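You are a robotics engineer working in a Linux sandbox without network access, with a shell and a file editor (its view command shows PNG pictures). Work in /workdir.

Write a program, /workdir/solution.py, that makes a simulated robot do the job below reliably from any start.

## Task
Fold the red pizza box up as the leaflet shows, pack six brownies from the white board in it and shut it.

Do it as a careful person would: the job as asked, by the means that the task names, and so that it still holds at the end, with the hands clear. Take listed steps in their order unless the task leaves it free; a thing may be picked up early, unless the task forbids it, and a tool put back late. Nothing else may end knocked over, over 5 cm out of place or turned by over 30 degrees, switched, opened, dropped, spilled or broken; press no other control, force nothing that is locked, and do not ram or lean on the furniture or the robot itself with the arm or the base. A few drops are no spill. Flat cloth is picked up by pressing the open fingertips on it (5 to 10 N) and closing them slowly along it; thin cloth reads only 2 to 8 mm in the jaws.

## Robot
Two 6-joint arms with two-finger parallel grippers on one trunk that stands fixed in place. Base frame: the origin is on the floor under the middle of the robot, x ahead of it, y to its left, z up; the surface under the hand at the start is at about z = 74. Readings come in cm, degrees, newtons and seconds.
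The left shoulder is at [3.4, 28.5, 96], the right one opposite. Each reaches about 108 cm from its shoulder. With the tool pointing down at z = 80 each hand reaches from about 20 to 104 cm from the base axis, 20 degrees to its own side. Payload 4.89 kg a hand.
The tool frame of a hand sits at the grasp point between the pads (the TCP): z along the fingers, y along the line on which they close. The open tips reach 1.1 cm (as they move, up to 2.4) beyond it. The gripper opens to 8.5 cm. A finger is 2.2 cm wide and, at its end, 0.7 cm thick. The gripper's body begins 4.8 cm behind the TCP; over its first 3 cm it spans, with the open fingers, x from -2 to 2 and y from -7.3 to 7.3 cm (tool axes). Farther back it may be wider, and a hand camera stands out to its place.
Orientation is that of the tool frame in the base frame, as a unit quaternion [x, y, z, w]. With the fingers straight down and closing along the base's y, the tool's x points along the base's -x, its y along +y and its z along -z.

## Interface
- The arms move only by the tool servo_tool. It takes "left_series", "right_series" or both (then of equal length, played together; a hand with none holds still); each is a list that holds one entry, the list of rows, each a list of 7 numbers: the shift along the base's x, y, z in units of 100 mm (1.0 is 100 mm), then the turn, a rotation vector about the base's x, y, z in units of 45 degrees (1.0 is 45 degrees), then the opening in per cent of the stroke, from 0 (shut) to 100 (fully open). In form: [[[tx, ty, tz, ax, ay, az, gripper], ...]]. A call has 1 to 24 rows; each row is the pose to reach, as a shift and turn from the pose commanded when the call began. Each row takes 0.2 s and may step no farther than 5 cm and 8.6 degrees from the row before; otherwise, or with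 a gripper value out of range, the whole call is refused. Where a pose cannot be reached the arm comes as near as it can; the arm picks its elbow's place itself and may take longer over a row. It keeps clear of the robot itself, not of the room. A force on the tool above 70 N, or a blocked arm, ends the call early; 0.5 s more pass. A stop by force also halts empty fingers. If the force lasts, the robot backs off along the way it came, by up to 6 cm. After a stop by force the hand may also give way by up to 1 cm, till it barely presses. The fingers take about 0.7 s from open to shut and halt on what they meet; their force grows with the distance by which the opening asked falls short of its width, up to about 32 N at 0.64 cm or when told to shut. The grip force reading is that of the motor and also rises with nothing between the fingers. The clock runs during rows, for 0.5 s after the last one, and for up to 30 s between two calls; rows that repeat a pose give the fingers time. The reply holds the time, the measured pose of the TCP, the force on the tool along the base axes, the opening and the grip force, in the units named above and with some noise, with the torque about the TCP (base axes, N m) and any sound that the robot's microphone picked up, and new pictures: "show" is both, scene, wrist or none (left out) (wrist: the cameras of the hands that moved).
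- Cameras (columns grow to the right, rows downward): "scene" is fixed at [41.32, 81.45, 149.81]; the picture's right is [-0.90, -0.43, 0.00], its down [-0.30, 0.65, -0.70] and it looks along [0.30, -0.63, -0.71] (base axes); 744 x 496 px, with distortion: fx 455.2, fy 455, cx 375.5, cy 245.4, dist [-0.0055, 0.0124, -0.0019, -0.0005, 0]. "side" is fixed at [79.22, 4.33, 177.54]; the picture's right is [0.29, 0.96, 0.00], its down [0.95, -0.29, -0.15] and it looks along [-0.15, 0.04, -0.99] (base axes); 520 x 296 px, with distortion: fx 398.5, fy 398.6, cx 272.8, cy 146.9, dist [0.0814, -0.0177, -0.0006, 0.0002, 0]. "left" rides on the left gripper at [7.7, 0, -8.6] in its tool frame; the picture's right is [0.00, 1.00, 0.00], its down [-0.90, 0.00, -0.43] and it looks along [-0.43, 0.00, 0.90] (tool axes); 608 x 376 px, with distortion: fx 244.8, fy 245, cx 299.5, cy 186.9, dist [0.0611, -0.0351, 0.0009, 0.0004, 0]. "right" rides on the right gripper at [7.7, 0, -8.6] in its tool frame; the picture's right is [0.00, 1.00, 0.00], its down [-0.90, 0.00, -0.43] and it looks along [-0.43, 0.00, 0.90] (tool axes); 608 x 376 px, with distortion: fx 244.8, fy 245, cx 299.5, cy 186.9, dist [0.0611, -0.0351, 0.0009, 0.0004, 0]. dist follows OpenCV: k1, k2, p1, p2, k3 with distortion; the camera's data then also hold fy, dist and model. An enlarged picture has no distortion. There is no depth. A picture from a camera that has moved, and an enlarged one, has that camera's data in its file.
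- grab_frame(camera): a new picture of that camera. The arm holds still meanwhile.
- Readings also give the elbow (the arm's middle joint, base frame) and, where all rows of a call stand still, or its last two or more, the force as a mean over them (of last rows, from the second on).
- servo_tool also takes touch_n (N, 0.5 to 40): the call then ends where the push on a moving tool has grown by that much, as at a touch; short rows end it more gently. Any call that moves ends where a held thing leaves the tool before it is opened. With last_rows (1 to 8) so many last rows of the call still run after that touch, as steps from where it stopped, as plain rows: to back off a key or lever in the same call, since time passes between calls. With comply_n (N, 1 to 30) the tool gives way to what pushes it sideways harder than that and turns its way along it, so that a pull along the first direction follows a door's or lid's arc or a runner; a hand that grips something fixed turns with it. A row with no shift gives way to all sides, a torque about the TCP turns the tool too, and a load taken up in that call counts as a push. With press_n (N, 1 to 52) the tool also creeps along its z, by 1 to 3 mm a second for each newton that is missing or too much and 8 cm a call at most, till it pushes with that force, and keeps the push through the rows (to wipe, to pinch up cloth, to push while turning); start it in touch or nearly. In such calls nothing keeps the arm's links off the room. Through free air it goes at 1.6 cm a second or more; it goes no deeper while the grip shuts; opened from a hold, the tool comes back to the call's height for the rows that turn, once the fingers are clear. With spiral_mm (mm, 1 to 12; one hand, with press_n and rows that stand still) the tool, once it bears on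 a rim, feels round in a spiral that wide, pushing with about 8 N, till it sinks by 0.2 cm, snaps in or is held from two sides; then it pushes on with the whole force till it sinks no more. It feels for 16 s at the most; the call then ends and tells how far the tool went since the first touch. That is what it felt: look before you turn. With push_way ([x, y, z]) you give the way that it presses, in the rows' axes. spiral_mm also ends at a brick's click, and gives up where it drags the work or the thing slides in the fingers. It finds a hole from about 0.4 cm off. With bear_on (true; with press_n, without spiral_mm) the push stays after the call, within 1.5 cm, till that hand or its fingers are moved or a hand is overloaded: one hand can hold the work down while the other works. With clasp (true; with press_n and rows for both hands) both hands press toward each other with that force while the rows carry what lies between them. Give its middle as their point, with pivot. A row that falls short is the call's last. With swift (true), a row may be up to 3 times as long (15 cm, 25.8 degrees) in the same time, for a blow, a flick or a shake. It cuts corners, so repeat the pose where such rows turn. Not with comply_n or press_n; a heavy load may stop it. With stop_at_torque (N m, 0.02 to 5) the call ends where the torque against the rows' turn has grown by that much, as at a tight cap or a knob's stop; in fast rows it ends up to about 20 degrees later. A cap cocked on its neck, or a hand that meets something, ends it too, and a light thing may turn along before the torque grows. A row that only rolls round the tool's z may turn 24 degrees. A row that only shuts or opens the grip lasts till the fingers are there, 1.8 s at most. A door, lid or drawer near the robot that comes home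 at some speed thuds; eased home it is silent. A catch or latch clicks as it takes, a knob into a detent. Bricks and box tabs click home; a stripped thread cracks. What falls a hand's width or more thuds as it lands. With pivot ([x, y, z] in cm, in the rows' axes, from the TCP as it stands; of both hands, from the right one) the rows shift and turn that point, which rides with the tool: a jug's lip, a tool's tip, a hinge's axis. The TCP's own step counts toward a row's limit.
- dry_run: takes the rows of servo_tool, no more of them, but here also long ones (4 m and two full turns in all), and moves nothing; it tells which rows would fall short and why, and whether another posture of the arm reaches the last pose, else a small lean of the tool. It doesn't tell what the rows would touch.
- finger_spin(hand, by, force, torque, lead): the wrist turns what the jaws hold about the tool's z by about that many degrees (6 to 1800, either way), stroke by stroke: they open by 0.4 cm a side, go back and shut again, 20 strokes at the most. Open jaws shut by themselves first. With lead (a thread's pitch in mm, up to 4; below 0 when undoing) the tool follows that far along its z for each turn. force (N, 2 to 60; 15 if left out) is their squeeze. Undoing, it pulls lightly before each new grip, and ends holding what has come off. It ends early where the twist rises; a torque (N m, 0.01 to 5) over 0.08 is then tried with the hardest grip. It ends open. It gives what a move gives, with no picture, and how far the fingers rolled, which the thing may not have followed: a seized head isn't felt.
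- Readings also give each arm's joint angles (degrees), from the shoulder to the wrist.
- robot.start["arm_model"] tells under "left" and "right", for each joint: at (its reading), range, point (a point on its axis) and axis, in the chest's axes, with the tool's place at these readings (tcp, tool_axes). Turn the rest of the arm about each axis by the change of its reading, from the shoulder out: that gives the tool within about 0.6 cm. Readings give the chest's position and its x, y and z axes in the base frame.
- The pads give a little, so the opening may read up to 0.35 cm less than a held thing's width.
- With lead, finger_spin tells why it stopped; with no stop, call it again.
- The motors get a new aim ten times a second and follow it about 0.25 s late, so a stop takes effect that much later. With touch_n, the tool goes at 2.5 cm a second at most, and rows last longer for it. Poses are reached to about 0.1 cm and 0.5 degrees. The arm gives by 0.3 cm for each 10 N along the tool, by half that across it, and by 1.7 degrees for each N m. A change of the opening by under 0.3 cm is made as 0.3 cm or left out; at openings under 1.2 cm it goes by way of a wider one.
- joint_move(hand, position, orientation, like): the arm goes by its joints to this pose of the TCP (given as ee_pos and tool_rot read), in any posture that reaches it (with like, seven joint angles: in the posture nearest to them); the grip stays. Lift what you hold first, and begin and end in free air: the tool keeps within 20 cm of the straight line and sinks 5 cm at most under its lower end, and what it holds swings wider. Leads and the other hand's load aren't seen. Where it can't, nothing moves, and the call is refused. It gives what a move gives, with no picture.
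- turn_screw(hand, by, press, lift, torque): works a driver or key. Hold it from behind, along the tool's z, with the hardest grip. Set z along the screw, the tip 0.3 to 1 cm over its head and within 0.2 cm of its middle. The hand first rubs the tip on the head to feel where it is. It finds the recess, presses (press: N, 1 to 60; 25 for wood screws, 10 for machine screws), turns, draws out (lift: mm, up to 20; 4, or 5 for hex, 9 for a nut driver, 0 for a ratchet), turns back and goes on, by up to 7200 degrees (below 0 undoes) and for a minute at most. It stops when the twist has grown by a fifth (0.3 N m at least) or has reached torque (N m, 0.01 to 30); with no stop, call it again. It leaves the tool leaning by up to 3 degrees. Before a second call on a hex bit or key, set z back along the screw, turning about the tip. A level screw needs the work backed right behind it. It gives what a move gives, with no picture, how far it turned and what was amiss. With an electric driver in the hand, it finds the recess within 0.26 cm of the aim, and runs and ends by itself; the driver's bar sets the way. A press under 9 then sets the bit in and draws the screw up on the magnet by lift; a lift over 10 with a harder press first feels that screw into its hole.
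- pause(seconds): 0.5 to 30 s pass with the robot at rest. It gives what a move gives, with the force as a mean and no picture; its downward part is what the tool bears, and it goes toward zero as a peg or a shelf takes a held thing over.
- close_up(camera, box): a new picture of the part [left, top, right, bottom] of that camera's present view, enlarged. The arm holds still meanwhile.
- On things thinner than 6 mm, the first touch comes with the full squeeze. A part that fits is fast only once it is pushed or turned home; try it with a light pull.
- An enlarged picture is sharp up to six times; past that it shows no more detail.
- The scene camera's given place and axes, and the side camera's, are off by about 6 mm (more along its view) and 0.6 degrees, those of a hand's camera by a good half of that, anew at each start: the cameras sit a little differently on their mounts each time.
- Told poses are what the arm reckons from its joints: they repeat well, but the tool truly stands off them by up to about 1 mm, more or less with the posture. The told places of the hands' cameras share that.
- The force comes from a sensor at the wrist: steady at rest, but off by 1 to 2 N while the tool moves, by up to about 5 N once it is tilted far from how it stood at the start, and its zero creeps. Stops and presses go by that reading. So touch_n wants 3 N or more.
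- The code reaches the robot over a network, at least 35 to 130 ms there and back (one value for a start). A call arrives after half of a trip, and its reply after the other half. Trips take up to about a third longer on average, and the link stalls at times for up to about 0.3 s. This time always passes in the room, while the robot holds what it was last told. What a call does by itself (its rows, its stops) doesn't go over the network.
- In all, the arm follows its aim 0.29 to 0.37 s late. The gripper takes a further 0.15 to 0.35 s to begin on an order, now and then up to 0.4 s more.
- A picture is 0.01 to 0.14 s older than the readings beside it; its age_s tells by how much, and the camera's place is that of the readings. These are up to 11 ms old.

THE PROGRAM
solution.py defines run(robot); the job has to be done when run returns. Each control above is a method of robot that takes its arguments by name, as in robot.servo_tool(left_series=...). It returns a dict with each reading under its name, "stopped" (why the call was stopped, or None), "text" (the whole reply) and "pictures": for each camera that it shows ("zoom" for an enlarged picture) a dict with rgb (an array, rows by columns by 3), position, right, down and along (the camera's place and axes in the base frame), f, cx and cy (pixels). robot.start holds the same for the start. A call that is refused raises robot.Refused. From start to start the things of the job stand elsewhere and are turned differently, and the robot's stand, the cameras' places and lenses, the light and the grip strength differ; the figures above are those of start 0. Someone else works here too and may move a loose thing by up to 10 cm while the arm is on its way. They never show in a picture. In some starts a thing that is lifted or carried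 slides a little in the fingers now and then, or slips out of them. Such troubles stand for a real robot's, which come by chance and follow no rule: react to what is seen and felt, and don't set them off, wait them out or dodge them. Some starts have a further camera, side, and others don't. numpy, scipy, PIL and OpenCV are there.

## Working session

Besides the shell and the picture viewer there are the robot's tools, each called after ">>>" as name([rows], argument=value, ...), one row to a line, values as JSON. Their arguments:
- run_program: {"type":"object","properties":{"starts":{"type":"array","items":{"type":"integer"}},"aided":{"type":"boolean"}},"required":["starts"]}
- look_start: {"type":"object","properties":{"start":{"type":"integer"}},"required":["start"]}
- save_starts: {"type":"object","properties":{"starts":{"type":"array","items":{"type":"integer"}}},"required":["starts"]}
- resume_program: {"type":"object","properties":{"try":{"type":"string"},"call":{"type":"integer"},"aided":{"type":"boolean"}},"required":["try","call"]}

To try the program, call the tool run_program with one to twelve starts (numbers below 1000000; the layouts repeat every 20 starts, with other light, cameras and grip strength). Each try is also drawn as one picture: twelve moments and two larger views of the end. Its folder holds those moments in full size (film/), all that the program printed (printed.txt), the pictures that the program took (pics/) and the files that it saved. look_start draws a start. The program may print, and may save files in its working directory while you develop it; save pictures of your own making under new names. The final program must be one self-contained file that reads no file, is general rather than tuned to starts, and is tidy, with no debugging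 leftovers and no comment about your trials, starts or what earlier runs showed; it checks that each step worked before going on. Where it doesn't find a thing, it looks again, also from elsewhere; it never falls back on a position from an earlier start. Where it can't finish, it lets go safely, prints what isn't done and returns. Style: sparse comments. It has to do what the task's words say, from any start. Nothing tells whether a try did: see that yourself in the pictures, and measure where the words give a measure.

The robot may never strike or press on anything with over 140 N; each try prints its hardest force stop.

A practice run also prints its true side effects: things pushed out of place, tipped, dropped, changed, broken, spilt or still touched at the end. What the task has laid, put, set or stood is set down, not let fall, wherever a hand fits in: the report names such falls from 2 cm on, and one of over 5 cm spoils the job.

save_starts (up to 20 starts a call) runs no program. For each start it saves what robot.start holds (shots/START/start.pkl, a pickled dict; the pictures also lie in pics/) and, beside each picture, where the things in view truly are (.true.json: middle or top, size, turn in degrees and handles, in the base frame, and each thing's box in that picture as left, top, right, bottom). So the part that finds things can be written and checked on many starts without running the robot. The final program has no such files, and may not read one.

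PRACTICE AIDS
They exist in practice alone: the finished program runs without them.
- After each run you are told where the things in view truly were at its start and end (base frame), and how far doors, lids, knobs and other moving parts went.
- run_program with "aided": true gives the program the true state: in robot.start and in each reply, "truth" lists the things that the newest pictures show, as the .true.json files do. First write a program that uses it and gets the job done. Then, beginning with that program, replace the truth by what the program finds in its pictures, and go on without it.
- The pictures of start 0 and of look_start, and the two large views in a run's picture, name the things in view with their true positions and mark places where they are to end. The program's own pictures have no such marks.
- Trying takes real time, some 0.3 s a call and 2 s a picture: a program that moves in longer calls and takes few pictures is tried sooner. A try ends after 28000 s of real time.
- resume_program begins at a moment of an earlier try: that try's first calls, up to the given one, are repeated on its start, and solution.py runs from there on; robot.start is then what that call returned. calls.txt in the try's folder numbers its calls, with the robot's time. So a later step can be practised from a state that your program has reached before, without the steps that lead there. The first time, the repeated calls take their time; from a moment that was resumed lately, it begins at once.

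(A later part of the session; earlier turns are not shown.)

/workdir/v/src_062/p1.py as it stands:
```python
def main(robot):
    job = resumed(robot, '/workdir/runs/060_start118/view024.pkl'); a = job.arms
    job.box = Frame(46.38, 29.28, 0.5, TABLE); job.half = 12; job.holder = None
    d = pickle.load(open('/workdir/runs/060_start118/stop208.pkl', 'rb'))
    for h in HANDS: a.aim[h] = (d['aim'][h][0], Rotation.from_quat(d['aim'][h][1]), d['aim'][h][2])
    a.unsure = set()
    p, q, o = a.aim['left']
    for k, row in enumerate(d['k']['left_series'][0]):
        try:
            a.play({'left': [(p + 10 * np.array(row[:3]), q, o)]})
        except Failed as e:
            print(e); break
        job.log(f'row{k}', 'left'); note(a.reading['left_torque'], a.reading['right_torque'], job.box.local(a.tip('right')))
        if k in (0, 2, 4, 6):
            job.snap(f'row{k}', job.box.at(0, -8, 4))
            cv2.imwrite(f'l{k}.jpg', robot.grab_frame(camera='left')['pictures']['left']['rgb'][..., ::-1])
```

```bash
cd /workdir && cat src/fold.py
```

```text
SHOULDER = {'left': np.array([6, 42, 96]), 'right': np.array([6, -42, 96])}
SIDES = {-1: 'near', 1: 'far'}
LEAN = 15
FINGER = np.array([(0, 0), (0, 0.65), (0.42, 0.65), (0.67, 1.1), (0.67, 3.7)])  # its back: out and up from the tip
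LATCHED = {'front': 89.5, 'top': 92.5, 'inner': 87.0, 'near wall': 89.5, 'far wall': 89.5,
           'near front ear': 90.0, 'far front ear': 90.0}
SHUT = {'back': 90.0, 'lid': 91.0, 'near wing': 88.0, 'far wing': 88.0}
SLOTS = [(u, v, CARD) for v in (4.3, -2.6) for u in (5.4, -5.4, 0.0)]
GATE = 0.0, -14.5  # where a brownie waits before it crosses the front wall
SQUEEZES, WIDE, GRIP_HEIGHT = (4.15, 4.05), 6.2, 0.5

Spot = namedtuple('Spot', 'hand u v height yaw')  # where a hand looks from, in the box's frame
OVER_BACK, OVER_FRONT = Spot('left', 0, 16, 22, -90), Spot('right', 0, -14, 18, 0)
OVER_LID, OVER_FLAP = Spot('left', 0, 31, 22, -90), Spot('left', 0, 32, 20, 0)
OVER_FLOOR, OVER_TOP = Spot('right', -2, -8, 18, 0), Spot('left', -2, 8, 24, 0)
INTO_BOX = OVER_FLOOR, Spot('right', 6, -4, 17, 0), Spot('right', 0, 3, 18, 90)


def finger_on_flap(angle, length, radius, lean):
    """Where the tip's leading edge is (outward and up from the crease) when the finger backs a flap."""
    along, normal = np.array([cosd(angle), sind(angle)]), np.array([sind(angle), -cosd(angle)])
    shape = np.concatenate([np.linspace(a, b, 12) for a, b in zip(FINGER, FINGER[1:])])
    shape = shape[:, :1] * [-cosd(lean), sind(lean)] + shape[:, 1:] * [sind(lean), cosd(lean)]
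    if angle > 150 + lean:
        shape = shape[:1]
    near = shape[radius + shape @ along <= length]
    tip = radius * along + (CARD / 2 - (near @ normal).min()) * normal
    return tip + max(0, 0.15 - tip[1]) * np.array([sind(lean) / cosd(lean), 1])


def most_lean(tip, toward, lean):
    """The lean, up to the wished one, at which the left wrist still keeps clear of its own arm."""
    while lean > -8 and np.hypot(*(tip + 29.5 * sind(lean) * toward - SHOULDER['left'])[:2]) < 27.4:
        lean -= 1
    return lean


class Job:
    def __init__(self, robot):
        self.robot, self.arms = robot, Arms(robot)
        self.mounts = {hand: np.zeros(6) for hand in HANDS}
        self.box, self.angles, self.fixed = None, dict.fromkeys(CREASES, 0.0), {}
        self.edge = self.board = self.board_reach = self.white = self.holder = None
        self.overviews, self.vacated, self.filled = [], [], set()

    # Looking

    def view(self, hand):
        return View(hand, self.robot.grab_frame(camera=hand)['pictures'][hand], self.mounts[hand])

    def locate(self, view, *creases, share=0.45):
        """Updates the box's place and folds from a picture, these creases afresh; tells whether it could."""
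        unknown = [name for crease in creases for name in family(crease)]
        springy = [name for name in CREASES if (self.angles[name] or name in creases) and name not in self.fixed]
        matches = []
        for box in (self.box, search(view, self.box, self.angles, 13, range(-36, 37, 4))):
            if matches and box.apart(matches[0].box) < 1.5:
                break
            angles = self.angles
            if creases:
                rough = fit([view], box, angles, [name for name in springy if name not in unknown], ignored=unknown)
                box, angles = rough.box, dict(rough.angles)
                for crease in creases:
                    angles[crease] = scan(view, box, angles, crease)
            matches.append(fit([view], box, angles, springy, spans=(5, 3, 2) if creases else (14, 7, 3.5, 2)))
        best = max(matches, key=lambda match: match.agreeing)
        self.compare(view, best, creases)
        if best.agreeing < max(40, share * best.expected) or best.doubt > 0.5:
            return False
        self.box = best.box
        self.angles = {name: angle if angle > 3 else 0.0 for name, angle in best.angles.items()}
        return True

    def stance(self, spot):
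        closing = turn(Z, self.box.yaw + spot.yaw).apply(Y)
        return pose(self.box.at(spot.u, spot.v, spot.height), upright(closing), STROKE)

    def look(self, spot, *creases):
        """Finds the box from this spot, or else from others near it."""
        away = 1 if spot.hand == 'left' else -1
        for du, dv, up in ((0, 0, 0), (-3, 4, 5), (3, 1, 9), (-6, 7, 12)):
            place = spot._replace(u=spot.u + du, v=spot.v + away * dv, height=spot.height + up)
            self.approach(spot.hand, self.stance(place))
            view = self.view(spot.hand)
            if self.locate(view, *creases):
                return view
        raise Failed('the box is not to be seen')

    def note_board(self, found):
        """Keeps the middle of the board and how far it reaches toward the box, going by its brownies."""
        found = [brownie for brownie in found if self.box.local(brownie.foot)[1] < -END_V]
        if len(found) >= 5:
            self.board = np.mean([brownie.foot for brownie in found], 0)
            self.board_reach = max(b.foot[1] + 4.5 * (abs(cosd(b.yaw)) + abs(sind(b.yaw))) for b in found)

    def sight(self, view, near, reach, swing):
        """Finds the flat box with a camera whose place on its mount is not known yet; tells whether it could."""
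        rough = fit([view], search(view, near, self.angles, reach, range(-swing, swing + 1, 4)), self.angles)
        match = fit([view], rough.box, self.angles, hands=[view.hand], spans=(10, 5, 3, 2))
        self.compare(view, match, ())
        if match.agreeing < max(80, 0.55 * match.expected):
            return False
        self.box = match.box
        return True

    def survey(self):
        """Finds the blank and the board from high up."""
        arms, level = self.arms, TABLE + 34
        arms.together({hand: arms.shifted(hand, max(0, level - arms.aim[hand][0][2]) * Z) for hand in HANDS})
        for dx, dy in ((0, 0), (10, -6), (-6, 8), (14, 8), (4, -14)):
            arms.together({hand: (np.array([44 + dx, y + dy, level]), upright(Y), STROKE)
                           for hand, y in zip(HANDS, (28, -18))})
            left, right = map(self.view, HANDS)
            if self.sight(left, Frame(left.eye[0] + 20, left.eye[1], 0, TABLE), 27, 60):
                self.note_board(brownies(right, right.eye + 20 * X, 32, [TABLE + BOARD]))
                note('survey', self.board, self.board_reach)
                if self.board is not None:
                    self.overviews, self.white = [left, right], np.percentile(right.rgb, 98, (0, 1))
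                    return
        raise Failed('the flat box or the brownies are not to be seen')

    def calibrate(self):
        """Learns how the cameras sit on their mounts, and where the table ends, from three pairs of pictures."""
        pairs = [(Spot('left', -2, 14, 31, 0), Spot('right', -2, -26, 30, 0)),
                 (Spot('left', -2, 18, 25, -30), Spot('right', -2, -17, 23, 15)),
                 (Spot('left', -2, 22, 24, -80), Spot('right', -2, -14, 22, 80))]
        views = []
        for spots in pairs * 3:
            self.arms.together({spot.hand: self.stance(spot._replace(yaw=spot.yaw - self.box.yaw)) for spot in spots})
            before, pair = self.box, [self.view(hand) for hand in HANDS]
            if not self.sight(pair[0], before, 13, 36):
                continue
            views = pair + (views if self.box.apart(before) < 1.6 else [])
            if len(views) >= 6:
                match = fit(views, self.box, self.angles, hands=HANDS, spans=(10, 5, 3, 2, 2))
                self.compare(pair[0], match, ())
                for view in self.overviews:
                    view.remount(match.mounts[view.hand])
                self.edge = table_edge(views + self.overviews)
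                note('edge', self.edge)
                if match.agreeing > 0.72 * match.expected and self.edge:
                    self.box, self.mounts = match.box, match.mounts
                    return
                views = pair
        raise Failed('the two cameras do not agree about the box and the table')

    # Holding and shifting the box

    def approach(self, hand, target, height=7):
        """Goes to a pose with the fingertips at least this high above the table on the way."""
        (p, q, opening), level = self.arms.aim[hand], TABLE + height + 2.4
        poses = [(np.append(p[:2], level), q, opening)] if p[2] < level - 0.5 else []
        if target[0][2] < level:
            poses.append((np.append(target[0][:2], level), *target[1:]))
        away = np.linalg.norm(target[0] - p) > 0.8 or (target[1] * q.inv()).magnitude() > 0.05
        if poses or away or opening != target[2]:
            self.arms.move(hand, *poses, target)

    def close_in(self, go, spot):
        """Brings a hand near the loose box, and again if the box was moved meanwhile."""
        for _ in range(4):
            before = self.box
            go()
            self.look(spot)
            if self.box.apart(before) < 1.2:
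                return
        raise Failed('the box does not stay in its place')

    def bear(self):
        """Lowers the holding hand onto the card and leaves it pressing there."""
        arms, (hand, newtons) = self.arms, self.holder
        if not arms.move(hand, arms.shifted(hand, -1.8 * Z), step=0.45, touch_n=5):
            raise Failed('no card under the holding hand')
        # pressing down, the arm stretches away from its shoulder; drawing it in a little undoes that
        stretch = (arms.aim[hand][0] - SHOULDER[hand]) * [1, 1, 0]
        stretch *= 0.012 * newtons / np.linalg.norm(stretch)
        rows = [arms.shifted(hand, -stretch * share) for share in (0.3, 0.6, 1, 1, 1, 1)]
        arms.play({hand: rows}, press_n=newtons, bear_on=True, push_way=[0, 0, -1])
        self.log('bear', hand)

    def hold(self, hand, v, newtons, lean, spot):
        """Pins the card to the table at a point of its middle line, while the other hand watches."""
        def above(height):
            away = self.box.v * (1 if hand == 'left' else -1)
            return pose(self.box.at(0, v, height + 0.9 * sind(lean)), upright(np.cross(away, Z), away, lean), 3.0)

        self.close_in(lambda: self.approach(hand, above(6.5)), spot)
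        self.arms.move(hand, above(6.5), above(1.2))
        self.holder = hand, newtons
        self.bear()
        self.look(spot)

    def lift_off(self, hand, height=7):
        """Lets go of any card and rises."""
        arms = self.arms
        if self.holder and self.holder[0] == hand:
            self.holder = None
        if arms.aim[hand][2] < 0.1 < arms.opening(hand):
            arms.grip(hand, 3.5)
        if arms.tip(hand)[2] < TABLE + height:
            arms.move(hand, arms.shifted(hand, (TABLE + height - arms.tip(hand)[2]) * Z), step=3)

    def drag(self, hand, goal):
        """Slides the box, which this hand holds by a wall, to another place."""
        arms, box = self.arms, self.box
        (p, q), swing = arms.measured(hand), turn(Z, goal.yaw - box.yaw)
        arms.move(hand, (p, q, 0.0), (goal.origin + swing.apply(p - box.origin), swing * q, 0.0), step=1.5)
        self.box = goal
        self.lift_off(hand)

    def shift_box(self, hand, goal, spot):
        """Takes the near wall in the left hand, or the front wall in the right, till the box stands at the goal."""
        for _ in range(3):
            box = self.box
            if box.apart(goal) < 1.8:
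                return
            if hand == 'left':
                lean = min(most_lean(place.at(-SIDE_U - 0.5, 4), -place.u, 10) for place in (box, goal))
                grip, q = box.at(-SIDE_U - 2.4 * sind(lean), 4, 2.4), upright(box.u, -box.u, lean)
            else:
                grip, q = box.at(0, -END_V + 0.3, 2.4), upright(box.v)
            self.approach(hand, pose(grip, q, 4.5))
            self.arms.move(hand, *[pose(grip, q, opening) for opening in (3, 1.5, 0, 0)])
            self.arms.grip(hand, 0)
            self.log('wall held', hand)
            if self.holder:
                self.lift_off(self.holder[0], 8)
            self.drag(hand, goal)
            self.look(spot)
        if self.box.apart(goal) > 4:
            raise Failed('the box cannot be slid to a free place')

    # Folding

    def fold(self, crease, enough, spot, work):
        """Works on a crease till the camera sees it folded far enough."""
        for attempt in range(8):
            try:
                if self.holder and self.arms.force(self.holder[0])[2] < 0.6 * self.holder[1]:
                    self.arms.move(self.holder[0], self.arms.shifted(self.holder[0], Z))
                    self.bear()
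                work(attempt)
            except Failed as trouble:
                print(f'{crease}: {trouble}')
                self.lift_off(spot.hand)
            self.look(spot, crease)
            if self.angles[crease] >= enough:
                return
        raise Failed(f'the crease "{crease}" would not fold')

    def lift_edge(self, hand, hinge, out, closing, length, push, lean):
        """Pushes on a flat flap's cut edge and carries it up by friction. Returns where the hinge is felt to be."""
        arms, side, angle, overhang = self.arms, -PAD * np.sign(closing @ out), 32, min(-5, lean)

        def finger(outward, up):
            return pose(hinge + outward * out + up * Z, upright(closing, out, overhang), side=side)

        self.approach(hand, finger(-1.6, 0.8))
        if not arms.move(hand, finger(-1.6, -0.5), step=0.25, touch_n=3):
            raise Failed('no card under the finger')
        # only a finger that rubs on the table catches the thin edge
        low, beside = arms.tip(hand, side)[2] - hinge[2] - CARD - 0.1, length + 0.9
        self.log('card', hand)
        arms.move(hand, finger(-1.6, 2.2), *[finger(beside, up) for up in (2.2, 0.8, low + 0.3, low)])
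        for eased in (0, 0.06, 0.1):
            if not arms.move(hand, finger(length - 0.2, low + eased), step=0.28, touch_n=30):
                break
            note('JAM', eased)
        self.log('table', hand)
        press = dict(press_n=push, push_way=[float(c) for c in -out])
        for _ in range(3):
            arms.play({hand: [arms.aim[hand]] * 4}, **press)
            self.log('edge', hand)
            if arms.force(hand) @ out > 0.8 * push or (arms.tip(hand, side) - hinge) @ out < length - 1.2:
                break
        if arms.force(hand) @ out < 0.6 * push:
            raise Failed('no edge to push on')
        start = arms.tip(hand, side) + arms.aim[hand][0] - arms.measured(hand)[0]
        rows = [pose(start + length * sind(a) * Z - out * length * (1 - cosd(a)),
                     upright(closing, out, np.interp(a, [0, 10, angle], [overhang, min(0, lean), lean])), side=side)
                for a in (1, 2.5, 4.5, 7, 10, 13, 16, 20, 24, 28, angle)]
        arms.play({hand: rows}, **press)
        self.log('risen', hand)
        tip = arms.tip(hand, side)
        height = min(tip[2] - hinge[2] + CARD / 2 * cosd(angle), length)
        felt = (tip - hinge) @ out - np.sqrt(length ** 2 - height ** 2)
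< truncated lines 288-646 >
...8))
        arms.together(*[wings(angle, -0.8) for angle in range(116, 157, 4)])
        self.log('carried', 'left')
        self.log('carried', 'right')
        self.snap('carried', self.lid_point(90, 120, 8))
        arms.together(wings(156, 0.5), wings(156, 1.9))
        arms.move('right', self.on_wing(156, 4, 12.7), aside(-15, -12, 12), aside(-10, -24, 18))
        arms.move('left', corner(150, 2.3, 0, 12.7), corner(150, 7, 0, 13), behind(150, 13.5))
        self.snap('over', self.lid_point(90, 120, 8))
        arms.move('left', *[behind(angle, 13.5) for angle in (156, 160, 163, 166, 169, 172, 176, 180)], touch_n=15)
        self.log('lid down', 'left')
        arms.press('left', 12, 6)
        self.log('pressed', 'left')
        self.snap('pressed', self.lid_point(90, 120, 8))
        arms.wait(3)
        home = arms.tip('left')[2] < TABLE + WALL + 0.5
        arms.move('left', arms.shifted('left', 3 * Z), step=0.75)
        return home

    def shut_lid(self):
        for _ in range(3):
            before, home = dict(self.angles), self.lower_lid()
            self.angles.update(SHUT)
            self.approach('left', self.stance(OVER_TOP), 22)
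            self.arms.wait(3)
            if home and self.locate(self.view('left'), share=0.7) and self.angles['back'] + self.angles['lid'] > 177:
                return
            self.angles = before
            self.look(OVER_FLOOR, 'back', 'lid')
        raise Failed('the lid does not stay shut')

    # Packing

    def is_packed(self, brownie):
        u, v, _ = self.box.local(brownie.foot)
        return abs(u) < SIDE_U - 1 and abs(v) < END_V - 1

    def find_packed(self, spot):
        view = self.look(spot)
        seen = brownies(view, self.box.origin, 11, [TABLE + CARD], [self.box.at(*slot) for slot in self.filled])
        return list(filter(self.is_packed, seen + overturned(view, self.box.origin, 11, seen, self.white)))

    def find_waiting(self, count):
        """The brownies outside the box, of which there should be this many; the nearest first."""
        gate, waiting = self.box.at(*GATE), []
        for dx, dy in ((1, 0), (-7, 8), (9, -8), (-7, -8), (9, 8)) if count > 0 else ():
            self.approach('right', pose(self.board + [dx, dy, 20], upright(Y), STROKE))
            view = self.view('right')
            seen = brownies(view, view.eye + 8 * X, 28)
            waiting = [b for b in seen if not self.is_packed(b)]
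            if len(waiting) < count:
                waiting += [b for b in overturned(view, (self.board + gate) / 2, 18, seen, self.white)
                            if not self.is_packed(b) and min(distance(b.foot, p) for p in (self.board, gate)) < 12]
            note('waiting', [(round(float(b.score), 2), b.face, self.box.local(b.foot).round(1).tolist()) for b in waiting])
            if waiting:
                break
        return sorted(waiting, key=lambda b: distance(b.foot, gate))

    def gripping(self, brownie, others):
        """The hand's turn, its slide along the brownie and its opening that leave most room for the fingers."""
        def hand(angle):
            return upright(turn(Z, self.box.yaw + angle).apply(Y))

        def worth(way):
            angle, slide, opening = way
            fingers = brownie.foot + hand(angle).apply([
                (x - slide, side * y, 0)
                for x in (-1.1, 0, 1.1) for side in (-1, 1) for y in np.linspace(2.5, opening / 2 + 1.35, 4)])
            u, v, _ = np.abs(self.box.local(fingers)).T
            gaps = [np.minimum(9.4 - u, 9.2 - v) if self.is_packed(brownie) else np.maximum(u - 9.9, v - 10.3)]
            gaps += [np.abs(turn(Z, -b.yaw).apply(fingers - b.foot)[:, :2]).max(1) - BROWNIE / 2 for b in others]
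            return min(np.min(gaps), 0.35) - 0.2 * abs(slide) - 0.2 * (WIDE - opening) - abs(angle) / 1000

        period, turns = {'top': (90, [0, -90, 90]), 'side': (180, [0]), 'bottom': (90, [0, 90])}[brownie.face]
        angles = (brownie.yaw - self.box.yaw + 45) % period - 45 + np.array(turns)
        angle, slide, opening = max(itertools.product(angles, (0, -0.5, 0.5, -1, 1), (WIDE, 5.4)), key=worth)
        return hand(angle), slide, opening

    def hover(self, brownie, others):
        """Brings the open hand over a brownie, and after it if it is moved. Returns it and the slide along it."""
        offsets = [6, 9.5, 2.5]  # with the camera about above it, no wall hides it and its level does not matter
        for _ in range(5):
            q, _, _ = self.gripping(brownie, others)
            self.approach('right', pose(np.append(brownie.foot[:2], TABLE + 12) - offsets[0] * q.apply(X), q, WIDE))
            view = self.view('right')
            near = brownies(view, brownie.foot, 13)
            near += overturned(view, brownie.foot, 7, near, self.white) if brownie.face != 'top' else []
            near = [b for b in near if all(distance(b.foot, other.foot) > 2.5 for other in others)]
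            if not near:
                offsets.append(offsets.pop(0))
                continue
            before, brownie = brownie, min(near, key=lambda b: distance(b.foot, brownie.foot))
            note('over', brownie.score, brownie.face, brownie.foot, brownie.foot - before.foot, brownie.yaw)
            if distance(brownie.foot, before.foot) > (2 if brownie.face == 'top' else 1):
                continue
            q, slide, opening = self.gripping(brownie, others)
            self.arms.move('right', pose(np.append(brownie.foot[:2], TABLE + 7) - q.apply([slide, 0, 0]), q, opening))
            seen = self.nuts_below(self.view('right'), TABLE + BOARD / 2)
            note('hover', slide, opening, [np.round(n, 2) for n in seen if abs(n[1]) < 2])
            if brownie.face != 'top' or any(abs(x - slide) < 1.2 and abs(y) < 0.5 for x, y in seen):
                return brownie, slide
        raise Failed('the brownie is gone')

    def nuts_below(self, view, level):
        """Where the nuts of brownies at this level appear from the right fingertips: toward the camera, and across."""
        (_, q), tip = self.arms.measured('right'), self.arms.tip('right')
        points = [view.on_level(nut, level + BROWNIE_HEIGHT) for nut in nuts(view, tip, 5.5, level)]
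        return [q.inv().apply(point - tip)[:2] for point in points]

    def nut_in_hand(self, view, slide):
        """How far toward the camera the nut between the fingers appears; it does so the more, the lower it hangs."""
        seen = self.nuts_below(view, self.arms.tip('right')[2] - GRIP_HEIGHT)
        note('nut', [np.round(n, 2) for n in seen if abs(n[1]) < 2])
        return max((x - slide for x, y in seen if abs(y) < 0.8 and -1.5 < x - slide < 3.4), default=np.inf)

    def squeeze(self, around):
        """Closes on a brownie just hard enough to hold it; `around` gives the hand's pose for an opening."""
        for opening in SQUEEZES:
            self.arms.move('right', around(5.0))
            self.arms.play({'right': [around(opening)] * 4})
            self.log('brownie', 'right')
            if self.arms.opening('right') < 4.27:
                break
        return opening

    def pick(self):
        """Feels for what the brownie under the hand stands on, and grips it just above that. Returns that point."""
        arms = self.arms
        (_, q, wide), tip = arms.aim['right'], arms.tip('right')
        arms.move('right', pose(np.append(tip[:2], TABLE - 0.4), q, wide), step=0.5, touch_n=3)
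        self.log('ground', 'right')
        ground = np.append(tip[:2], arms.tip('right')[2])
        if ground[2] > TABLE + BOARD + 0.6:
            raise Failed('no room for the fingers')
        arms.move('right', pose(ground + 0.3 * Z, q, wide))
        self.squeeze(lambda opening: pose(ground + GRIP_HEIGHT * Z, q, opening))
        return ground

    def carry(self, brownie, slide, place):
        """Takes the gripped brownie just clear of the front wall and sets it down at a point of the box's frame."""
        arms, squeeze, start = self.arms, self.arms.aim['right'][2], self.box.local(brownie.foot)[:2]
        seated, sag = min(self.nut_in_hand(self.view('right'), slide), 0.2), 0.0

        def bring(u, v, height=5.8, step=2.5, **options):
            """Goes on after a slide in the fingers, higher by as much."""
            nonlocal sag
            for _ in range(4):
                q, slid = upright(self.box.v if brownie.face == 'top' else -self.box.u), False
                goal = pose(self.box.at(u, v, height + GRIP_HEIGHT + sag) - q.apply([slide, 0, 0]), q, squeeze)
                rise = goal[0][2] - arms.aim['right'][0][2]
                lift = [arms.shifted('right', up * Z) for up in (min(1, rise), rise) if rise > 0.2]
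                try:
                    arms.move('right', *lift, goal, step=step, **options)
                except Slipped:
                    note('slid', arms.reading['time'], self.box.local(arms.tip('right')))
                    slid = True
                view = self.view('right')
                lower = self.nut_in_hand(view, slide) - seated if brownie.face == 'top' else 0
                if lower > 1.3:
                    break
                sag = max(0, 1.25 * lower)
                if not slid:
                    return view
            arms.carrying = lower <= 1.3
            raise Failed('it slipped from the fingers')

        arms.carrying = True
        bring(*start if self.is_packed(brownie) or brownie.face != 'top' else GATE)
        for _ in range(3):
            before = self.box
            if not self.locate(bring(*place[:2])) or self.box.apart(before) < 1.2:
                break
        bring(*place[:2], place[2] + 0.05, 0.5, touch_n=3)
        self.log('set', 'right')
        if arms.tip('right')[2] > TABLE + place[2] + GRIP_HEIGHT + sag + 1.2:
            raise Failed('something is in the way')
        arms.carrying = False
        arms.grip('right', 5.6)
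        arms.move('right', arms.shifted('right', 6.5 * Z), step=3)

    def roll_over(self, place, height):
        """Turns the brownie at this place on the board, its middle this high, by a quarter toward the box."""
        def leaning(lean, up, opening, back=0.0):
            q = upright(-self.box.u, self.box.v, lean)
            return pose(self.box.at(*place) + up * Z + q.apply([0, 0, 0.6 - back]), q, opening)

        arms, low = self.arms, 3.95 - height
        arms.move('right', leaning(-28, height, WIDE, 6), leaning(-28, height, WIDE), step=1.5)
        self.snap('before', self.box.at(*place))
        squeeze = self.squeeze(lambda opening: leaning(-28, height, opening))
        arms.move('right', leaning(-28, 3.5, squeeze), leaning(50, 3.5, squeeze), step=0.5)
        arms.move('right', leaning(50, low, squeeze), step=0.2, touch_n=3)
        self.log('rolled', 'right')
        self.snap('rolled', self.box.at(*place))
        arms.grip('right', WIDE)
        arms.move('right', leaning(50, low, WIDE, 6), leaning(0, 10, WIDE), step=2.5)

    def pack(self):
        def blocks(brownie, slot):
            half = BROWNIE / 2 * (abs(cosd(brownie.yaw - self.box.yaw)) + abs(sind(brownie.yaw - self.box.yaw)))
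            return (np.abs(self.box.local(brownie.foot) - slot)[:2] < half + np.array([2.3, 3.4])).all()

        def seat(brownie):
            slots = [slot for slot in SLOTS if blocks(brownie, slot)]
            if brownie.face == 'top' and len(slots) == 1 and distance(brownie.foot, self.box.at(*slots[0])) < 1.5:
                return slots[0]

        def others(brownie):
            return [b for b in packed + waiting if b is not brownie]

        def places(brownie, others):
            """Where it can go: to a free slot, or else, to be turned nut up, to a free place on the board."""
            if brownie.face == 'top':
                return [slot for slot in SLOTS if not any(blocks(other, slot) for other in others)]
            return [self.box.local(point) for point in self.vacated
                    if self.box.local(point)[1] < -20.5 and all(distance(point, other.foot) > 6 for other in others)]

        misses = 0
        for _ in range(30):
            packed = self.find_packed(INTO_BOX[misses])
            self.filled &= set(map(seat, packed))
            if len(self.filled) == len(SLOTS):
                return
            waiting = self.find_waiting(len(SLOTS) - len(packed))
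            # one that fell into the box is taken up again and set down properly
            loose = [b for b in packed + waiting if seat(b) not in self.filled and places(b, others(b))]
            misses = 0 if loose else misses + 1
            if misses == len(INTO_BOX):
                break
            if not loose:
                continue
            try:
                brownie, slide = self.hover(loose[0], others(loose[0]))
                for place in places(brownie, others(loose[0]))[:1]:
                    self.vacated.append(self.pick())
                    self.carry(brownie, slide, place)
                    if brownie.face == 'top':
                        self.filled.add(place)
                    else:
                        self.roll_over(place, BROWNIE / 2 if brownie.face == 'side' else 1.45)
            except Failed as trouble:
                print(f'brownie: {trouble}')
                self.unhand()
        raise Failed(f'only {len(self.filled)} brownies are in their places')

    def unhand(self):
        """Opens the right hand, having set down in front of the box what is still in it."""
        arms = self.arms
        (_, q, opening), carrying, arms.carrying = arms.aim['right'], arms.carrying, False
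        if carrying:
            self.lift_off('right')
            arms.move('right', pose(self.box.at(*GATE, 7), q, opening), step=2.5)
            arms.move('right', pose(self.box.at(*GATE, GRIP_HEIGHT), q, opening), step=0.4, touch_n=3)
        if opening in SQUEEZES:
            arms.grip('right', 5.6)
        self.lift_off('right')

    def stand_back(self):
        self.unhand()
        for hand in HANDS:
            self.lift_off(hand, 18)


def run(robot):
    job = Job(robot)
    stages = [('finding the box', job.survey), ('measuring it', job.calibrate), ('side walls', job.fold_walls),
              ('ears', job.fold_ears), ('front wall', job.raise_front), ('inner wall and tabs', job.latch_front),
              ('wings and flap of the lid', job.fold_lid_flaps), ('back wall', job.raise_lid),
              ('packing six brownies', job.pack), ('shutting the lid', job.shut_lid)]
    try:
        while stages:
            stages[0][1]()
            stages.pop(0)
        print('The box is folded, packed with six brownies and shut.')
    except (Failed, robot.Refused) as trouble:
        print(f"Stopped: {trouble}. Not done: {', '.join(name for name, _ in stages)}.")
    try:
        job.stand_back()
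    except (Failed, robot.Refused) as trouble:
        print(f'The hands could not be drawn clear: {trouble}')
```

```bash
cd /workdir && sed -n 286,470p src/fold.py
```

```text
        height = min(tip[2] - hinge[2] + CARD / 2 * cosd(angle), length)
        felt = (tip - hinge) @ out - np.sqrt(length ** 2 - height ** 2)
        note('felt', felt, lean)
        if abs(felt) > 2.0 or arms.force(hand) @ out < 0.3 * push:
            raise Failed('the edge slipped off the finger')
        return hinge + felt * out

    def crease(self, hand, hinge, out, closing, length, push, lean):
        """Carries a flat flap upright by its edge and lets it spring half way back. Returns the felt hinge."""
        hinge = self.lift_edge(hand, hinge, out, closing, length, push, lean)

        def on_edge(a, extra):
            r = length + extra
            point = hinge + (r * cosd(a) + CARD / 2 * sind(a) - 0.4) * out + (r * sind(a) - CARD / 2 * cosd(a)) * Z
            return pose(point, upright(closing, out, lean), side=-PAD * np.sign(closing @ out))

        self.arms.move(hand, *[on_edge(a, -0.25) for a in (42, 52, 62, 72, 82, 82)],
                       on_edge(68, 0.6), on_edge(45, 1.3), on_edge(35, 2.0))
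        return hinge

    def draw_out(self, end):
        """Where a flap ends right at the table's edge, the finger catches on that: slides the box a little past it."""
        arms, hand, inside = self.arms, self.holder[0], end[0] - self.edge
        note('inside', inside)
        if -0.5 < inside < 1.2:
            arms.move(hand, arms.shifted(hand, -(inside + 1.1) * X), step=0.3, press_n=20, push_way=[0, 0, -1])
            self.log('drawn', hand)

    def fold_flap(self, crease, hinge, out, closing, length, push, peak, seconds):
        """Bends a flap well past its mark with the back of a left finger, since it springs back."""
        arms, side = self.arms, -PAD * np.sign(closing @ out)
        lean = most_lean(hinge + (length + 0.9 + PAD) * out, out, LEAN)

        def finger(outward, up, lean):
            return pose(hinge + outward * out + up * Z, upright(closing, out, lean), side=side)

        if self.angles[crease] < 22:
            try:
                hinge = self.crease('left', hinge, out, closing, length, push, lean)
            except Failed:
                self.lift_off('left')
                self.draw_out(hinge + length * out)
                raise
        else:
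            self.approach('left', finger(length + 0.9, 7, lean))
        angles = np.linspace(44, peak, int(peak / 10))
        leans = np.interp(angles, [50, 100, 135, 170], [lean, min(LEAN, lean + 8), min(LEAN, lean + 8), 2])
        arms.move('left', finger(length + 0.9, 0.65, min(lean, 0)), step=2)  # upright, the knuckles take least room
        arms.move('left', *[finger(*finger_on_flap(a, length, length - 1.2, lean), lean)
                            for a, lean in zip(angles, leans)], step=1.0)
        self.log('peak', 'left')
        arms.wait(seconds)
        arms.move('left', arms.shifted('left', (6.5 - arms.tip('left')[2] + hinge[2]) * Z), step=1.0)

    def fold_wall(self, sign):
        def work(_):
            box = self.box
            self.fold_flap(name, box.at(sign * SIDE_U, 1.0, CARD / 2), sign * box.u, box.u, WALL, 18, 133, 5)

        name = f'{SIDES[sign]} wall'
        self.fold(name, 66, OVER_BACK._replace(u=6 * sign), work)

    def bare_lid(self):
        """Combs off the lid whatever hangs over it, so that it is not dragged along."""
        for _ in range(3):
            view = self.look(OVER_LID._replace(u=5))
            box, points = self.box, hidden(view, self.box, self.angles)
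            note('hidden', len(points))
            if len(points) < 8:
                return
            middle = points.mean(0)
            way, across = max((box.u, box.v), (-box.u, box.v), (box.v, box.u),
                              key=lambda ways: (middle - box.at(0, 26)) @ ways[0])
            first, last = np.sort((points - middle) @ way)[[0, -1]]
            for offset in (-3.75, -1.25, 1.25, 3.75):
                start, *stroke = [pose(middle + offset * across + along * way + up * Z, upright(across))
                                  for along, up in ((first - 3.3, 0.18), (last + 3, 0.18), (first - 2, 1.2))]
                self.approach('left', start, 2)
                self.arms.move('left', *stroke, step=0.8)
                self.log('combed', 'left')

    def work_place(self, gap):
        """Square to the table and near its edge, but not too near the robot, there is room for a hand on every side."""
        return Frame(max(self.edge + 12.4, 46.5), self.board_reach + gap, 0, TABLE)

    def fold_walls(self):
        self.hold('right', -3.5, 42, 30, OVER_BACK)
        self.bare_lid()
        self.fold_wall(-1)
        self.shift_box('left', self.work_place(25.2), OVER_BACK)
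        if not self.holder:
            self.hold('right', -3.5, 42, 30, OVER_BACK)
        self.fold_wall(1)

    def fold_ear(self, su, sv, spot, peak, seconds, enough):
        """Sweeps the shut fingertips round the crease of the ear at this corner."""
        def work(attempt):
            box, path = self.box, []
            lean = most_lean(box.at(su * 13.8, sv * 12.5), -box.u, 0)
            q = turn(box.v, -lean) * self.stance(spot)[1]
            for a in (-28, *np.linspace(0, peak + 4 * attempt, 11)):
                u = SIDE_U + np.interp(a, [0, 60], [1.0, 0.4]) - 3.8 * sind(a) + 1.45 * cosd(a)
                v = EAR_V + 3.8 * cosd(a) + 1.45 * sind(a)
                path.append(pose(box.at(su * u, sv * v, 2.4), q))
            self.approach(spot.hand, path[0])
            self.arms.move(spot.hand, *path[1:], *path[-1:] * (5 * seconds))
            self.log('ear', spot.hand)
            self.arms.move(spot.hand, path[-3], (path[-3][0] + 4.6 * Z, *path[-3][1:]))

        self.fold(f"{SIDES[su]} {'back' if sv > 0 else 'front'} ear", enough, spot, work)

    def fold_ears(self):
        for su in (1, -1):
            self.fold_ear(su, 1, OVER_BACK, 168, 3, 87)
        self.lift_off('right')
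        self.approach('right', self.stance(OVER_FRONT))
        self.hold('left', 6.5, 36, 20, OVER_FRONT)
        for su in (1, -1):
            self.fold_ear(su, -1, OVER_FRONT, 140, 2, 64)

    def curl_inner_wall(self, _):
        box, length = self.box, 5.1
        self.crease('right', box.at(0, -TOP_V - 0.3, CARD / 2), -box.v, box.v, length, 18, LEAN)
        self.angles['top'] = 6.0

    def lift_front_wall(self, _):
        """Pinches the curled inner wall and swings the front wall up by it."""
        arms, box, out = self.arms, self.box, -self.box.v
        hinge = box.at(0, -END_V, CARD / 2)

        def outer_finger(outward, up, opening):
            return pose(hinge + outward * out + up * Z, upright(box.v, out, LEAN), opening, -opening / 2)

        def pinching(wall, opening=0.0):
            inner = 75 + 0.28 * wall
            x, z = np.array([WALL, 0.65, 2.2]) @ [(cosd(a), sind(a)) for a in (wall, (wall + inner) / 2, inner)]
            return pose(hinge + x * out + (z - 0.3 * sind(wall)) * Z, upright(box.v, out, 90 - inner), opening)

        self.approach('right', outer_finger(10.8, 1.2, 6.0), 9)
        arms.move('right', outer_finger(8.5, 1.4, 6.0), outer_finger(7.2, 1.8, 4.5), outer_finger(6.5, 2.2, 2.5),
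                  pinching(0, 1.0), pinching(0))
        arms.grip('right', 0)
        self.log('pinched', 'right')
        arms.move('right', *map(pinching, np.linspace(0, 92, 13)))
        self.log('front up', 'right')
        p, q, opening = pinching(92, 3.0)
        arms.move('right', *[(p, q, opening)] * 3, (p + 4 * Z, q, opening))

    def raise_front(self):
        self.fold('inner', 18, OVER_FRONT, self.curl_inner_wall)
        self.fold('front', 32, OVER_FRONT, self.lift_front_wall)

    def roll_inner_wall(self):
        """Rolls the inner wall over the ears, from hand to hand, and presses its tabs into the floor."""
        arms, box, out = self.arms, self.box, -self.box.v
        hinge = box.at(0, -END_V, CARD / 2)
        q = {'right': upright(-box.u, out, 30), 'left': upright(box.u, out, -30)}

        def finger(hand, u, outward, up):
            return pose(hinge + u * box.u + outward * out + up * Z, q[hand])

        def rolling(hand, a, radius, gap=0.0, eased=0.85):
            normal, width = np.array([cosd(a), sind(a)]), np.array([cosd(30), sind(30) * (1 if hand == 'left' else -1)])
            knee = np.array([eased - 0.65 * sind(a / 2), np.sqrt(WALL ** 2 - eased ** 2) + 0.65 * cosd(a / 2)])
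            clear = CARD / 2 + gap + 1.1 * abs(width @ normal)
            point = knee + radius * np.array([-sind(a), cosd(a)]) + clear * normal
            return finger(hand, 5 if hand == 'left' else -3.5, *point)

        def astride(opening, outward, up=2.4):
            return pose(hinge - 5 * box.u + outward * out + up * Z, upright(box.v, -box.u, 12), opening, -opening / 2)

        def rolled(angles):
            return [rolling('left', a, np.interp(a, [90, 150], [4.0, 2.9])) for a in angles]

        slopes = np.cumsum([self.angles[name] for name in ('front', 'top', 'inner')])
        reach, height = np.array([WALL, 0.65, INNER]) @ np.column_stack([cosd(slopes), sind(slopes)])
        if slopes[2] < 115:
            sweep = np.linspace((reach + 1.4, min(7.2, height - 1.3)), (-1, 7.2), 7)
            path = [finger('right', -3.5, *point) for point in (sweep[0] + [1.6, 0], *sweep)]
            path += [rolling('right', a, 3.5, eased=eased) for a, eased in ((50, 0), (60, 0.3), (70, 1.0), (80, 1.5))]
            handover = 90
        else:  # curled over already, so it has to be rolled farther to hold the front wall up
            sweep = np.linspace((slopes[2] - 90, WALL * cosd(slopes[0]) + 0.6), (115, 1.2), 10)
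            path = [rolling('right', a, 3.5, gap, eased) for gap, (a, eased) in zip([2] + [0] * 10, (sweep[0], *sweep))]
            handover = 125
```

```bash
cd /workdir && sed -n 470,650p src/fold.py; cat src/p1.py; cat src/drops.py; ls runs/064_start21 runs/064_start26
```

```text
            handover = 125
        self.approach('right', path[0], 10.5)
        arms.move('right', *path[1:])
        self.log('roll', 'right')
        self.lift_off('left', 4)
        self.approach('left', rolling('left', 90, 4.0, 2.5), 7.5)
        arms.move('left', *rolled(range(90, handover + 1, 7)))
        self.log('taken', 'left')
        self.snap('taken', hinge)
        arms.move('right', arms.shifted('right', (hinge[2] + 8.3 - arms.tip('right')[2]) * Z),
                  finger('right', -6, -1, 9), astride(8, 2.0, 8.5), astride(8, 1.8), astride(8, 0.8))
        arms.move('left', *rolled(np.linspace(handover + 10, 150, 7)))
        self.log('roll', 'left')
        self.snap('roll', hinge)
        # sinking while it closes, the inner finger rolls the wall on instead of jamming it
        closing = [astride(opening, 0.3, np.interp(opening, [1, 2.5, 3.6, 4.7, 5.2, 8], [2, 2.2, 2.8, 3.5, 3.5, 2.4]))
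                   for opening in np.linspace(7, 1, 14)]
        arms.move('right', *closing, *[(*astride(1, 0.2, 2)[:2], 0.0)] * 3)
        self.log('pinched', 'right')
        p, leaning, _ = pose(hinge + 5.6 * box.u - 0.5 * out + 6.4 * Z, turn(box.v, 6) * upright(box.u, out, -15))
        arms.move('left', finger('left', 6, -5, 5), finger('left', 6, -4.5, 8),
                  (p + 1.5 * Z, leaning, 0.0), (p, leaning, 0.0))
        self.log('pinched', 'right')
        self.snap('pinched', hinge)
        arms.clicks = 0
        arms.press('right', 25, 6, bear_on=True)
        self.log('bearing', 'right')
        if not 0.6 < arms.opening('right') < 1.8:
            raise Failed('the two walls did not come together')
        arms.move('left', arms.shifted('left', -1.8 * Z), step=0.45, touch_n=5)
        for _ in range(4):
            clicked = arms.clicks >= 2  # they click a little short of home
            arms.press('left', 52, 10)
            self.log('pressed', 'left')
            if clicked:
                break
        arms.press('left', 45, 4)
        arms.move('left', arms.shifted('left', 4 * Z), finger('left', 3, -12, 10))

    def latch_front(self):
        for _ in range(5):
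            try:
                self.roll_inner_wall()
            except Failed as trouble:
                print(f'inner wall: {trouble}')
            if self.arms.clicks:
                self.lift_off('left', 9)
                self.fixed = LATCHED
                self.angles.update(LATCHED)
                return
            for hand in HANDS:
                self.lift_off(hand, 11)
            self.angles.update(top=12.0, inner=55.0)
            self.approach('right', self.stance(OVER_FRONT))
            self.look(OVER_FRONT, 'front', 'inner')
            self.hold('left', 6.5, 30, 20, OVER_FRONT)
        raise Failed('the tabs did not click home')

    def fold_wing(self, sign):
        """Leaves the wing splayed, so that it wedges the lid shut."""
        def work(_):
            box = self.box
            self.fold_flap(name, box.at(sign * WING_U, 24, CARD / 2), sign * box.u, box.u, WING, 20, 110, 0.5)

        name = f'{SIDES[sign]} wing'
        self.fold(name, 45, OVER_LID._replace(u=8 * sign, v=29, height=20), work)

    def fold_lid_flaps(self):
        def work(attempt):
            hinge = self.box.at(0, LID_V + LID_LENGTH, CARD / 2)
            self.fold_flap('flap', hinge, self.box.v, self.box.v, FLAP, 20, 178 + 2 * attempt, 5)

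        goal = self.work_place(15.8)
        self.drag('right', goal)
        self.approach('left', self.stance(OVER_LID), 12)
        self.look(OVER_FLOOR)
        self.shift_box('right', goal, OVER_FLOOR)
        self.hold('right', 18, 45, 30, OVER_LID)
        for sign in SIDES:
            self.fold_wing(sign)
        self.fold('flap', 95, OVER_FLAP, work)

    # The lid

    def lid_point(self, wall, lid, radius=LID_LENGTH):
        """A point of the lid's middle line, with the back wall and the lid at these angles to the table."""
        return self.box.at(0, END_V + WALL * cosd(wall) + radius * cosd(lid),
                           CARD / 2 + WALL * sind(wall) + radius * sind(lid))

    def outside(self, angle):
        return sind(angle) * self.box.v - cosd(angle) * Z

    def behind_lid(self, angle, radius=None):
        """The left fingertips against the lid's outer face, when it stands at this angle to the table."""
        q = upright(-self.box.u, self.box.v, np.interp(angle, [40, 170], [50, 8]))
        point = self.lid_point(min(angle, 90), angle, radius or np.interp(angle, [20, 85], [16.5, 11]))
        return pose(point + CARD / 2 * self.outside(angle) - q.apply([1.1, 0, 0]), q)

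    def beyond_lid(self, angle, height):
        p, q, opening = self.behind_lid(angle)
        return p + 7 * self.box.v + height * Z, q, opening

    def lift_lid(self):
        """Lifts the lid by its flap, so that it stays up far enough for a finger to get under it."""
        arms, box = self.arms, self.box

        def on_flap(a, opening=0.0, depth=1.3):
            lid = a + min(a / 4, 4)
            along = cosd(lid + 100) * box.v + sind(lid + 100) * Z
            return pose(self.lid_point(a, lid) + depth * along, upright(box.v, -box.v, lid + 10), opening)

        self.approach('left', on_flap(0, 4.0, 5.5), 6)
        arms.move('left', on_flap(0, 4.0), on_flap(0, 2.5), on_flap(0, 1.0), on_flap(0))
        arms.grip('left', 0)
        arms.move('left', *map(on_flap, np.linspace(0, 55, 10)[1:]), *[on_flap(55)] * 15)
        self.log('lid lifted', 'left')
        held = arms.opening('left') > 0.12
        arms.move('left', *map(on_flap, np.linspace(49, 22, 5)), *[on_flap(22, 3.0)] * 4, on_flap(22, 3.0, 7))
        return held

    def raise_lid(self):
        arms, behind, beyond = self.arms, self.behind_lid, self.beyond_lid
        for _ in range(3):
            if self.angles['back'] < 12:
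                self.lift_off('right')
                self.hold('right', -3, 22, 35, OVER_FLAP)
                if not self.lift_lid():
                    self.look(OVER_FLAP._replace(height=26), 'back')
                    continue
            arms.move('left', beyond(6, 17), beyond(6, 1), *map(behind, np.linspace(6, 122, 17)))
            self.log('lid up', 'left')
            arms.wait(6)
            arms.move('left', *map(behind, np.linspace(110, 40, 8)), beyond(40, 3), beyond(25, 22))
            self.lift_off('right')
            self.angles.update(back=39.0, lid=12.0)
            self.look(OVER_FLOOR, 'back')
            if self.angles['back'] >= 28:
                return
        raise Failed('the back wall would not come up')

    def on_wing(self, angle, offset, radius=12.0):
        """A corner of the shut right fingers beside the near wing, `offset` out from its crease."""
        box = self.box
        q = upright(cosd(20) * box.v - sind(20) * box.u, -0.6 * box.u - 0.8 * box.v, 35)
        point = self.lid_point(90, angle, radius) - (WING_U + offset) * box.u - 2.2 * self.outside(angle)
        return pose(point - q.apply([-1.1, -PAD, 0]), q)

    def at_corner(self, angle, inset, twist=29, radius=12.0):
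        """One left finger behind the lid, `inset` from its far edge; the twist brings the other to the far wing."""
        box, opening = self.box, 4.8
        q = turn(cosd(angle) * box.v + sind(angle) * Z, -twist) * self.behind_lid(angle)[1]
        point = self.lid_point(90, angle, radius) + (WING_U - inset) * box.u + CARD / 2 * self.outside(angle)
        return pose(point - q.apply([1.1, 0, 0]), q, opening, opening / 2)

    def lower_lid(self):
        """Tips the lid forward, squeezes both wings in between the walls and presses it; tells whether it went home."""
        arms, behind, corner = self.arms, self.behind_lid, self.at_corner

        def wings(angle, offset):
            radius = np.interp(angle, [115, 140], [12, 12.7])
            return {'left': corner(angle, 4.2 - offset, radius=radius), 'right': self.on_wing(angle, offset, radius)}

        def aside(u, v, height):
            return pose(self.box.at(u, v, height), self.on_wing(112, 0)[1])

        low = min(25, max(6, self.angles['back'] - 12))
        self.close_in(lambda: arms.move('left', self.beyond_lid(low, 17), self.beyond_lid(low, 1)), OVER_FLOOR)
        arms.move('right', aside(-17, -4, 16))
        arms.move('left', *map(behind, np.linspace(low, 100, 14)), behind(106, 12))
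        self.log('lid up', 'left')
        arms.move('left', corner(108, 7, 0), corner(110, 2.3, 0), corner(112, 2.3), step=2.5)
        self.snap('cradled', self.lid_point(90, 120, 8))
        arms.move('right', self.on_wing(112, 4), self.on_wing(112, 1.9))
        arms.together(*[wings(112, offset) for offset in (1.4, 0.9, 0.4, -0.1, -0.5, -0.8)])
        self.log('squeezed', 'left')
        self.log('squeezed', 'right')
        self.snap('squeezed', self.lid_point(90, 120, 8))
        arms.together(*[wings(angle, -0.8) for angle in range(116, 157, 4)])
        self.log('carried', 'left')
        self.log('carried', 'right')
        self.snap('carried', self.lid_point(90, 120, 8))
def main(robot):
    job = resumed(robot, '/workdir/runs/063_start21/view011.pkl'); arms = job.arms; box = job.box
    arms.aim['left'] = (*arms.aim['left'][:2], 0.0)
    hand, out, closing, length, push = 'left', -box.u, box.u, WALL, 18
    hinge = box.at(-SIDE_U, 1, CARD / 2); side = -PAD * np.sign(closing @ out); angle = 32
    lean = most_lean(hinge + (length + 0.9 + PAD) * out, out, LEAN); overhang = min(-5, lean)
    press = dict(press_n=push, push_way=[float(c) for c in -out])
    start = arms.tip(hand, side) + arms.aim[hand][0] - arms.measured(hand)[0]
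    rows = [pose(start + length * sind(a) * Z - out * length * (1 - cosd(a)),
                 upright(closing, out, np.interp(a, [0, 10, angle], [overhang, min(0, lean), lean])), side=side)
            for a in (1, 2.5, 4.5, 7, 10, 13, 16, 20, 24, 28, angle)]
    job.half = 9; last = arms.aim[hand]
    job.log('start', 'left'); job.log('start', 'right')
    for k, row in enumerate(rows):
        p, q, _ = arms.aim[hand]
        try: arms.play({hand: [(p + row[0] - last[0], row[1], 0.0)]}, **press)
        except Failed as e: print(e)
        last = row
        job.log(f'row{k}', 'left'); job.log(f'row{k}', 'right'); note(arms.reading['right_torque'])
        if k in (3, 6, 9): job.snap(f'row{k}', box.at(-8, 0, 1))
import random
def main(robot):
    rng = random.Random(START * 7 + SEED)
    job = Job(robot); job.snaps = False
    arms = job.arms; play = arms.play; carry = job.carry
    todo = set(rng.sample(range(6), 4)) | {5}; plan = {}
    def my_carry(brownie, slide, place):
        n = len(job.filled)
        if n in todo and brownie.face == 'top' and not job.is_packed(brownie):
            todo.discard(n); plan['leg'] = rng.choices([0, 1], [0.35, 0.65])[0]; plan['n'] = 0
        try: carry(brownie, slide, place)
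        finally: plan.clear()
    def my_play(paths, **o):
        if plan and arms.carrying:
            if plan['n'] == plan['leg']:
                rows = paths['right']; k = rng.randrange(len(rows)) if plan['leg'] == 0 else rng.randrange(min(len(rows), 3))
                plan.clear(); note('DROP', k, len(rows), job.box.local(rows[k][0]))
                rows = [(p, q, 5.0 if j >= k else w) for j, (p, q, w) in enumerate(rows + rows[-1:] * 3)] + rows[-1:] * 2
                paths = {'right': rows}
            else: plan['n'] += 1
        return play(paths, **o)
    job.carry, arms.play = my_carry, my_play
    try:
        for stage in (job.survey, job.calibrate, job.fold_walls, job.fold_ears, job.raise_front, job.latch_front, job.fold_lid_flaps, job.raise_lid, job.pack, job.shut_lid): stage()
        print('done')
    except Failed as e: print('Stopped:', e)
    job.stand_back()
SEED = 1
runs/064_start21:
calls.txt
film
film.png
log.txt
pics
printed.txt
solution.py
view001.pkl
view002.pkl
view003.pkl
view004.pkl
view005.pkl
view006.pkl
view007.pkl
view008.pkl
view009.pkl
view010.pkl
view011.pkl

runs/064_start26:
calls.txt
film
film.png
log.txt
pics
printed.txt
solution.py
view001.pkl
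view002.pkl
view003.pkl
view004.pkl
view005.pkl
view006.pkl
view007.pkl
view008.pkl
view009.pkl
view010.pkl
view011.pkl
```

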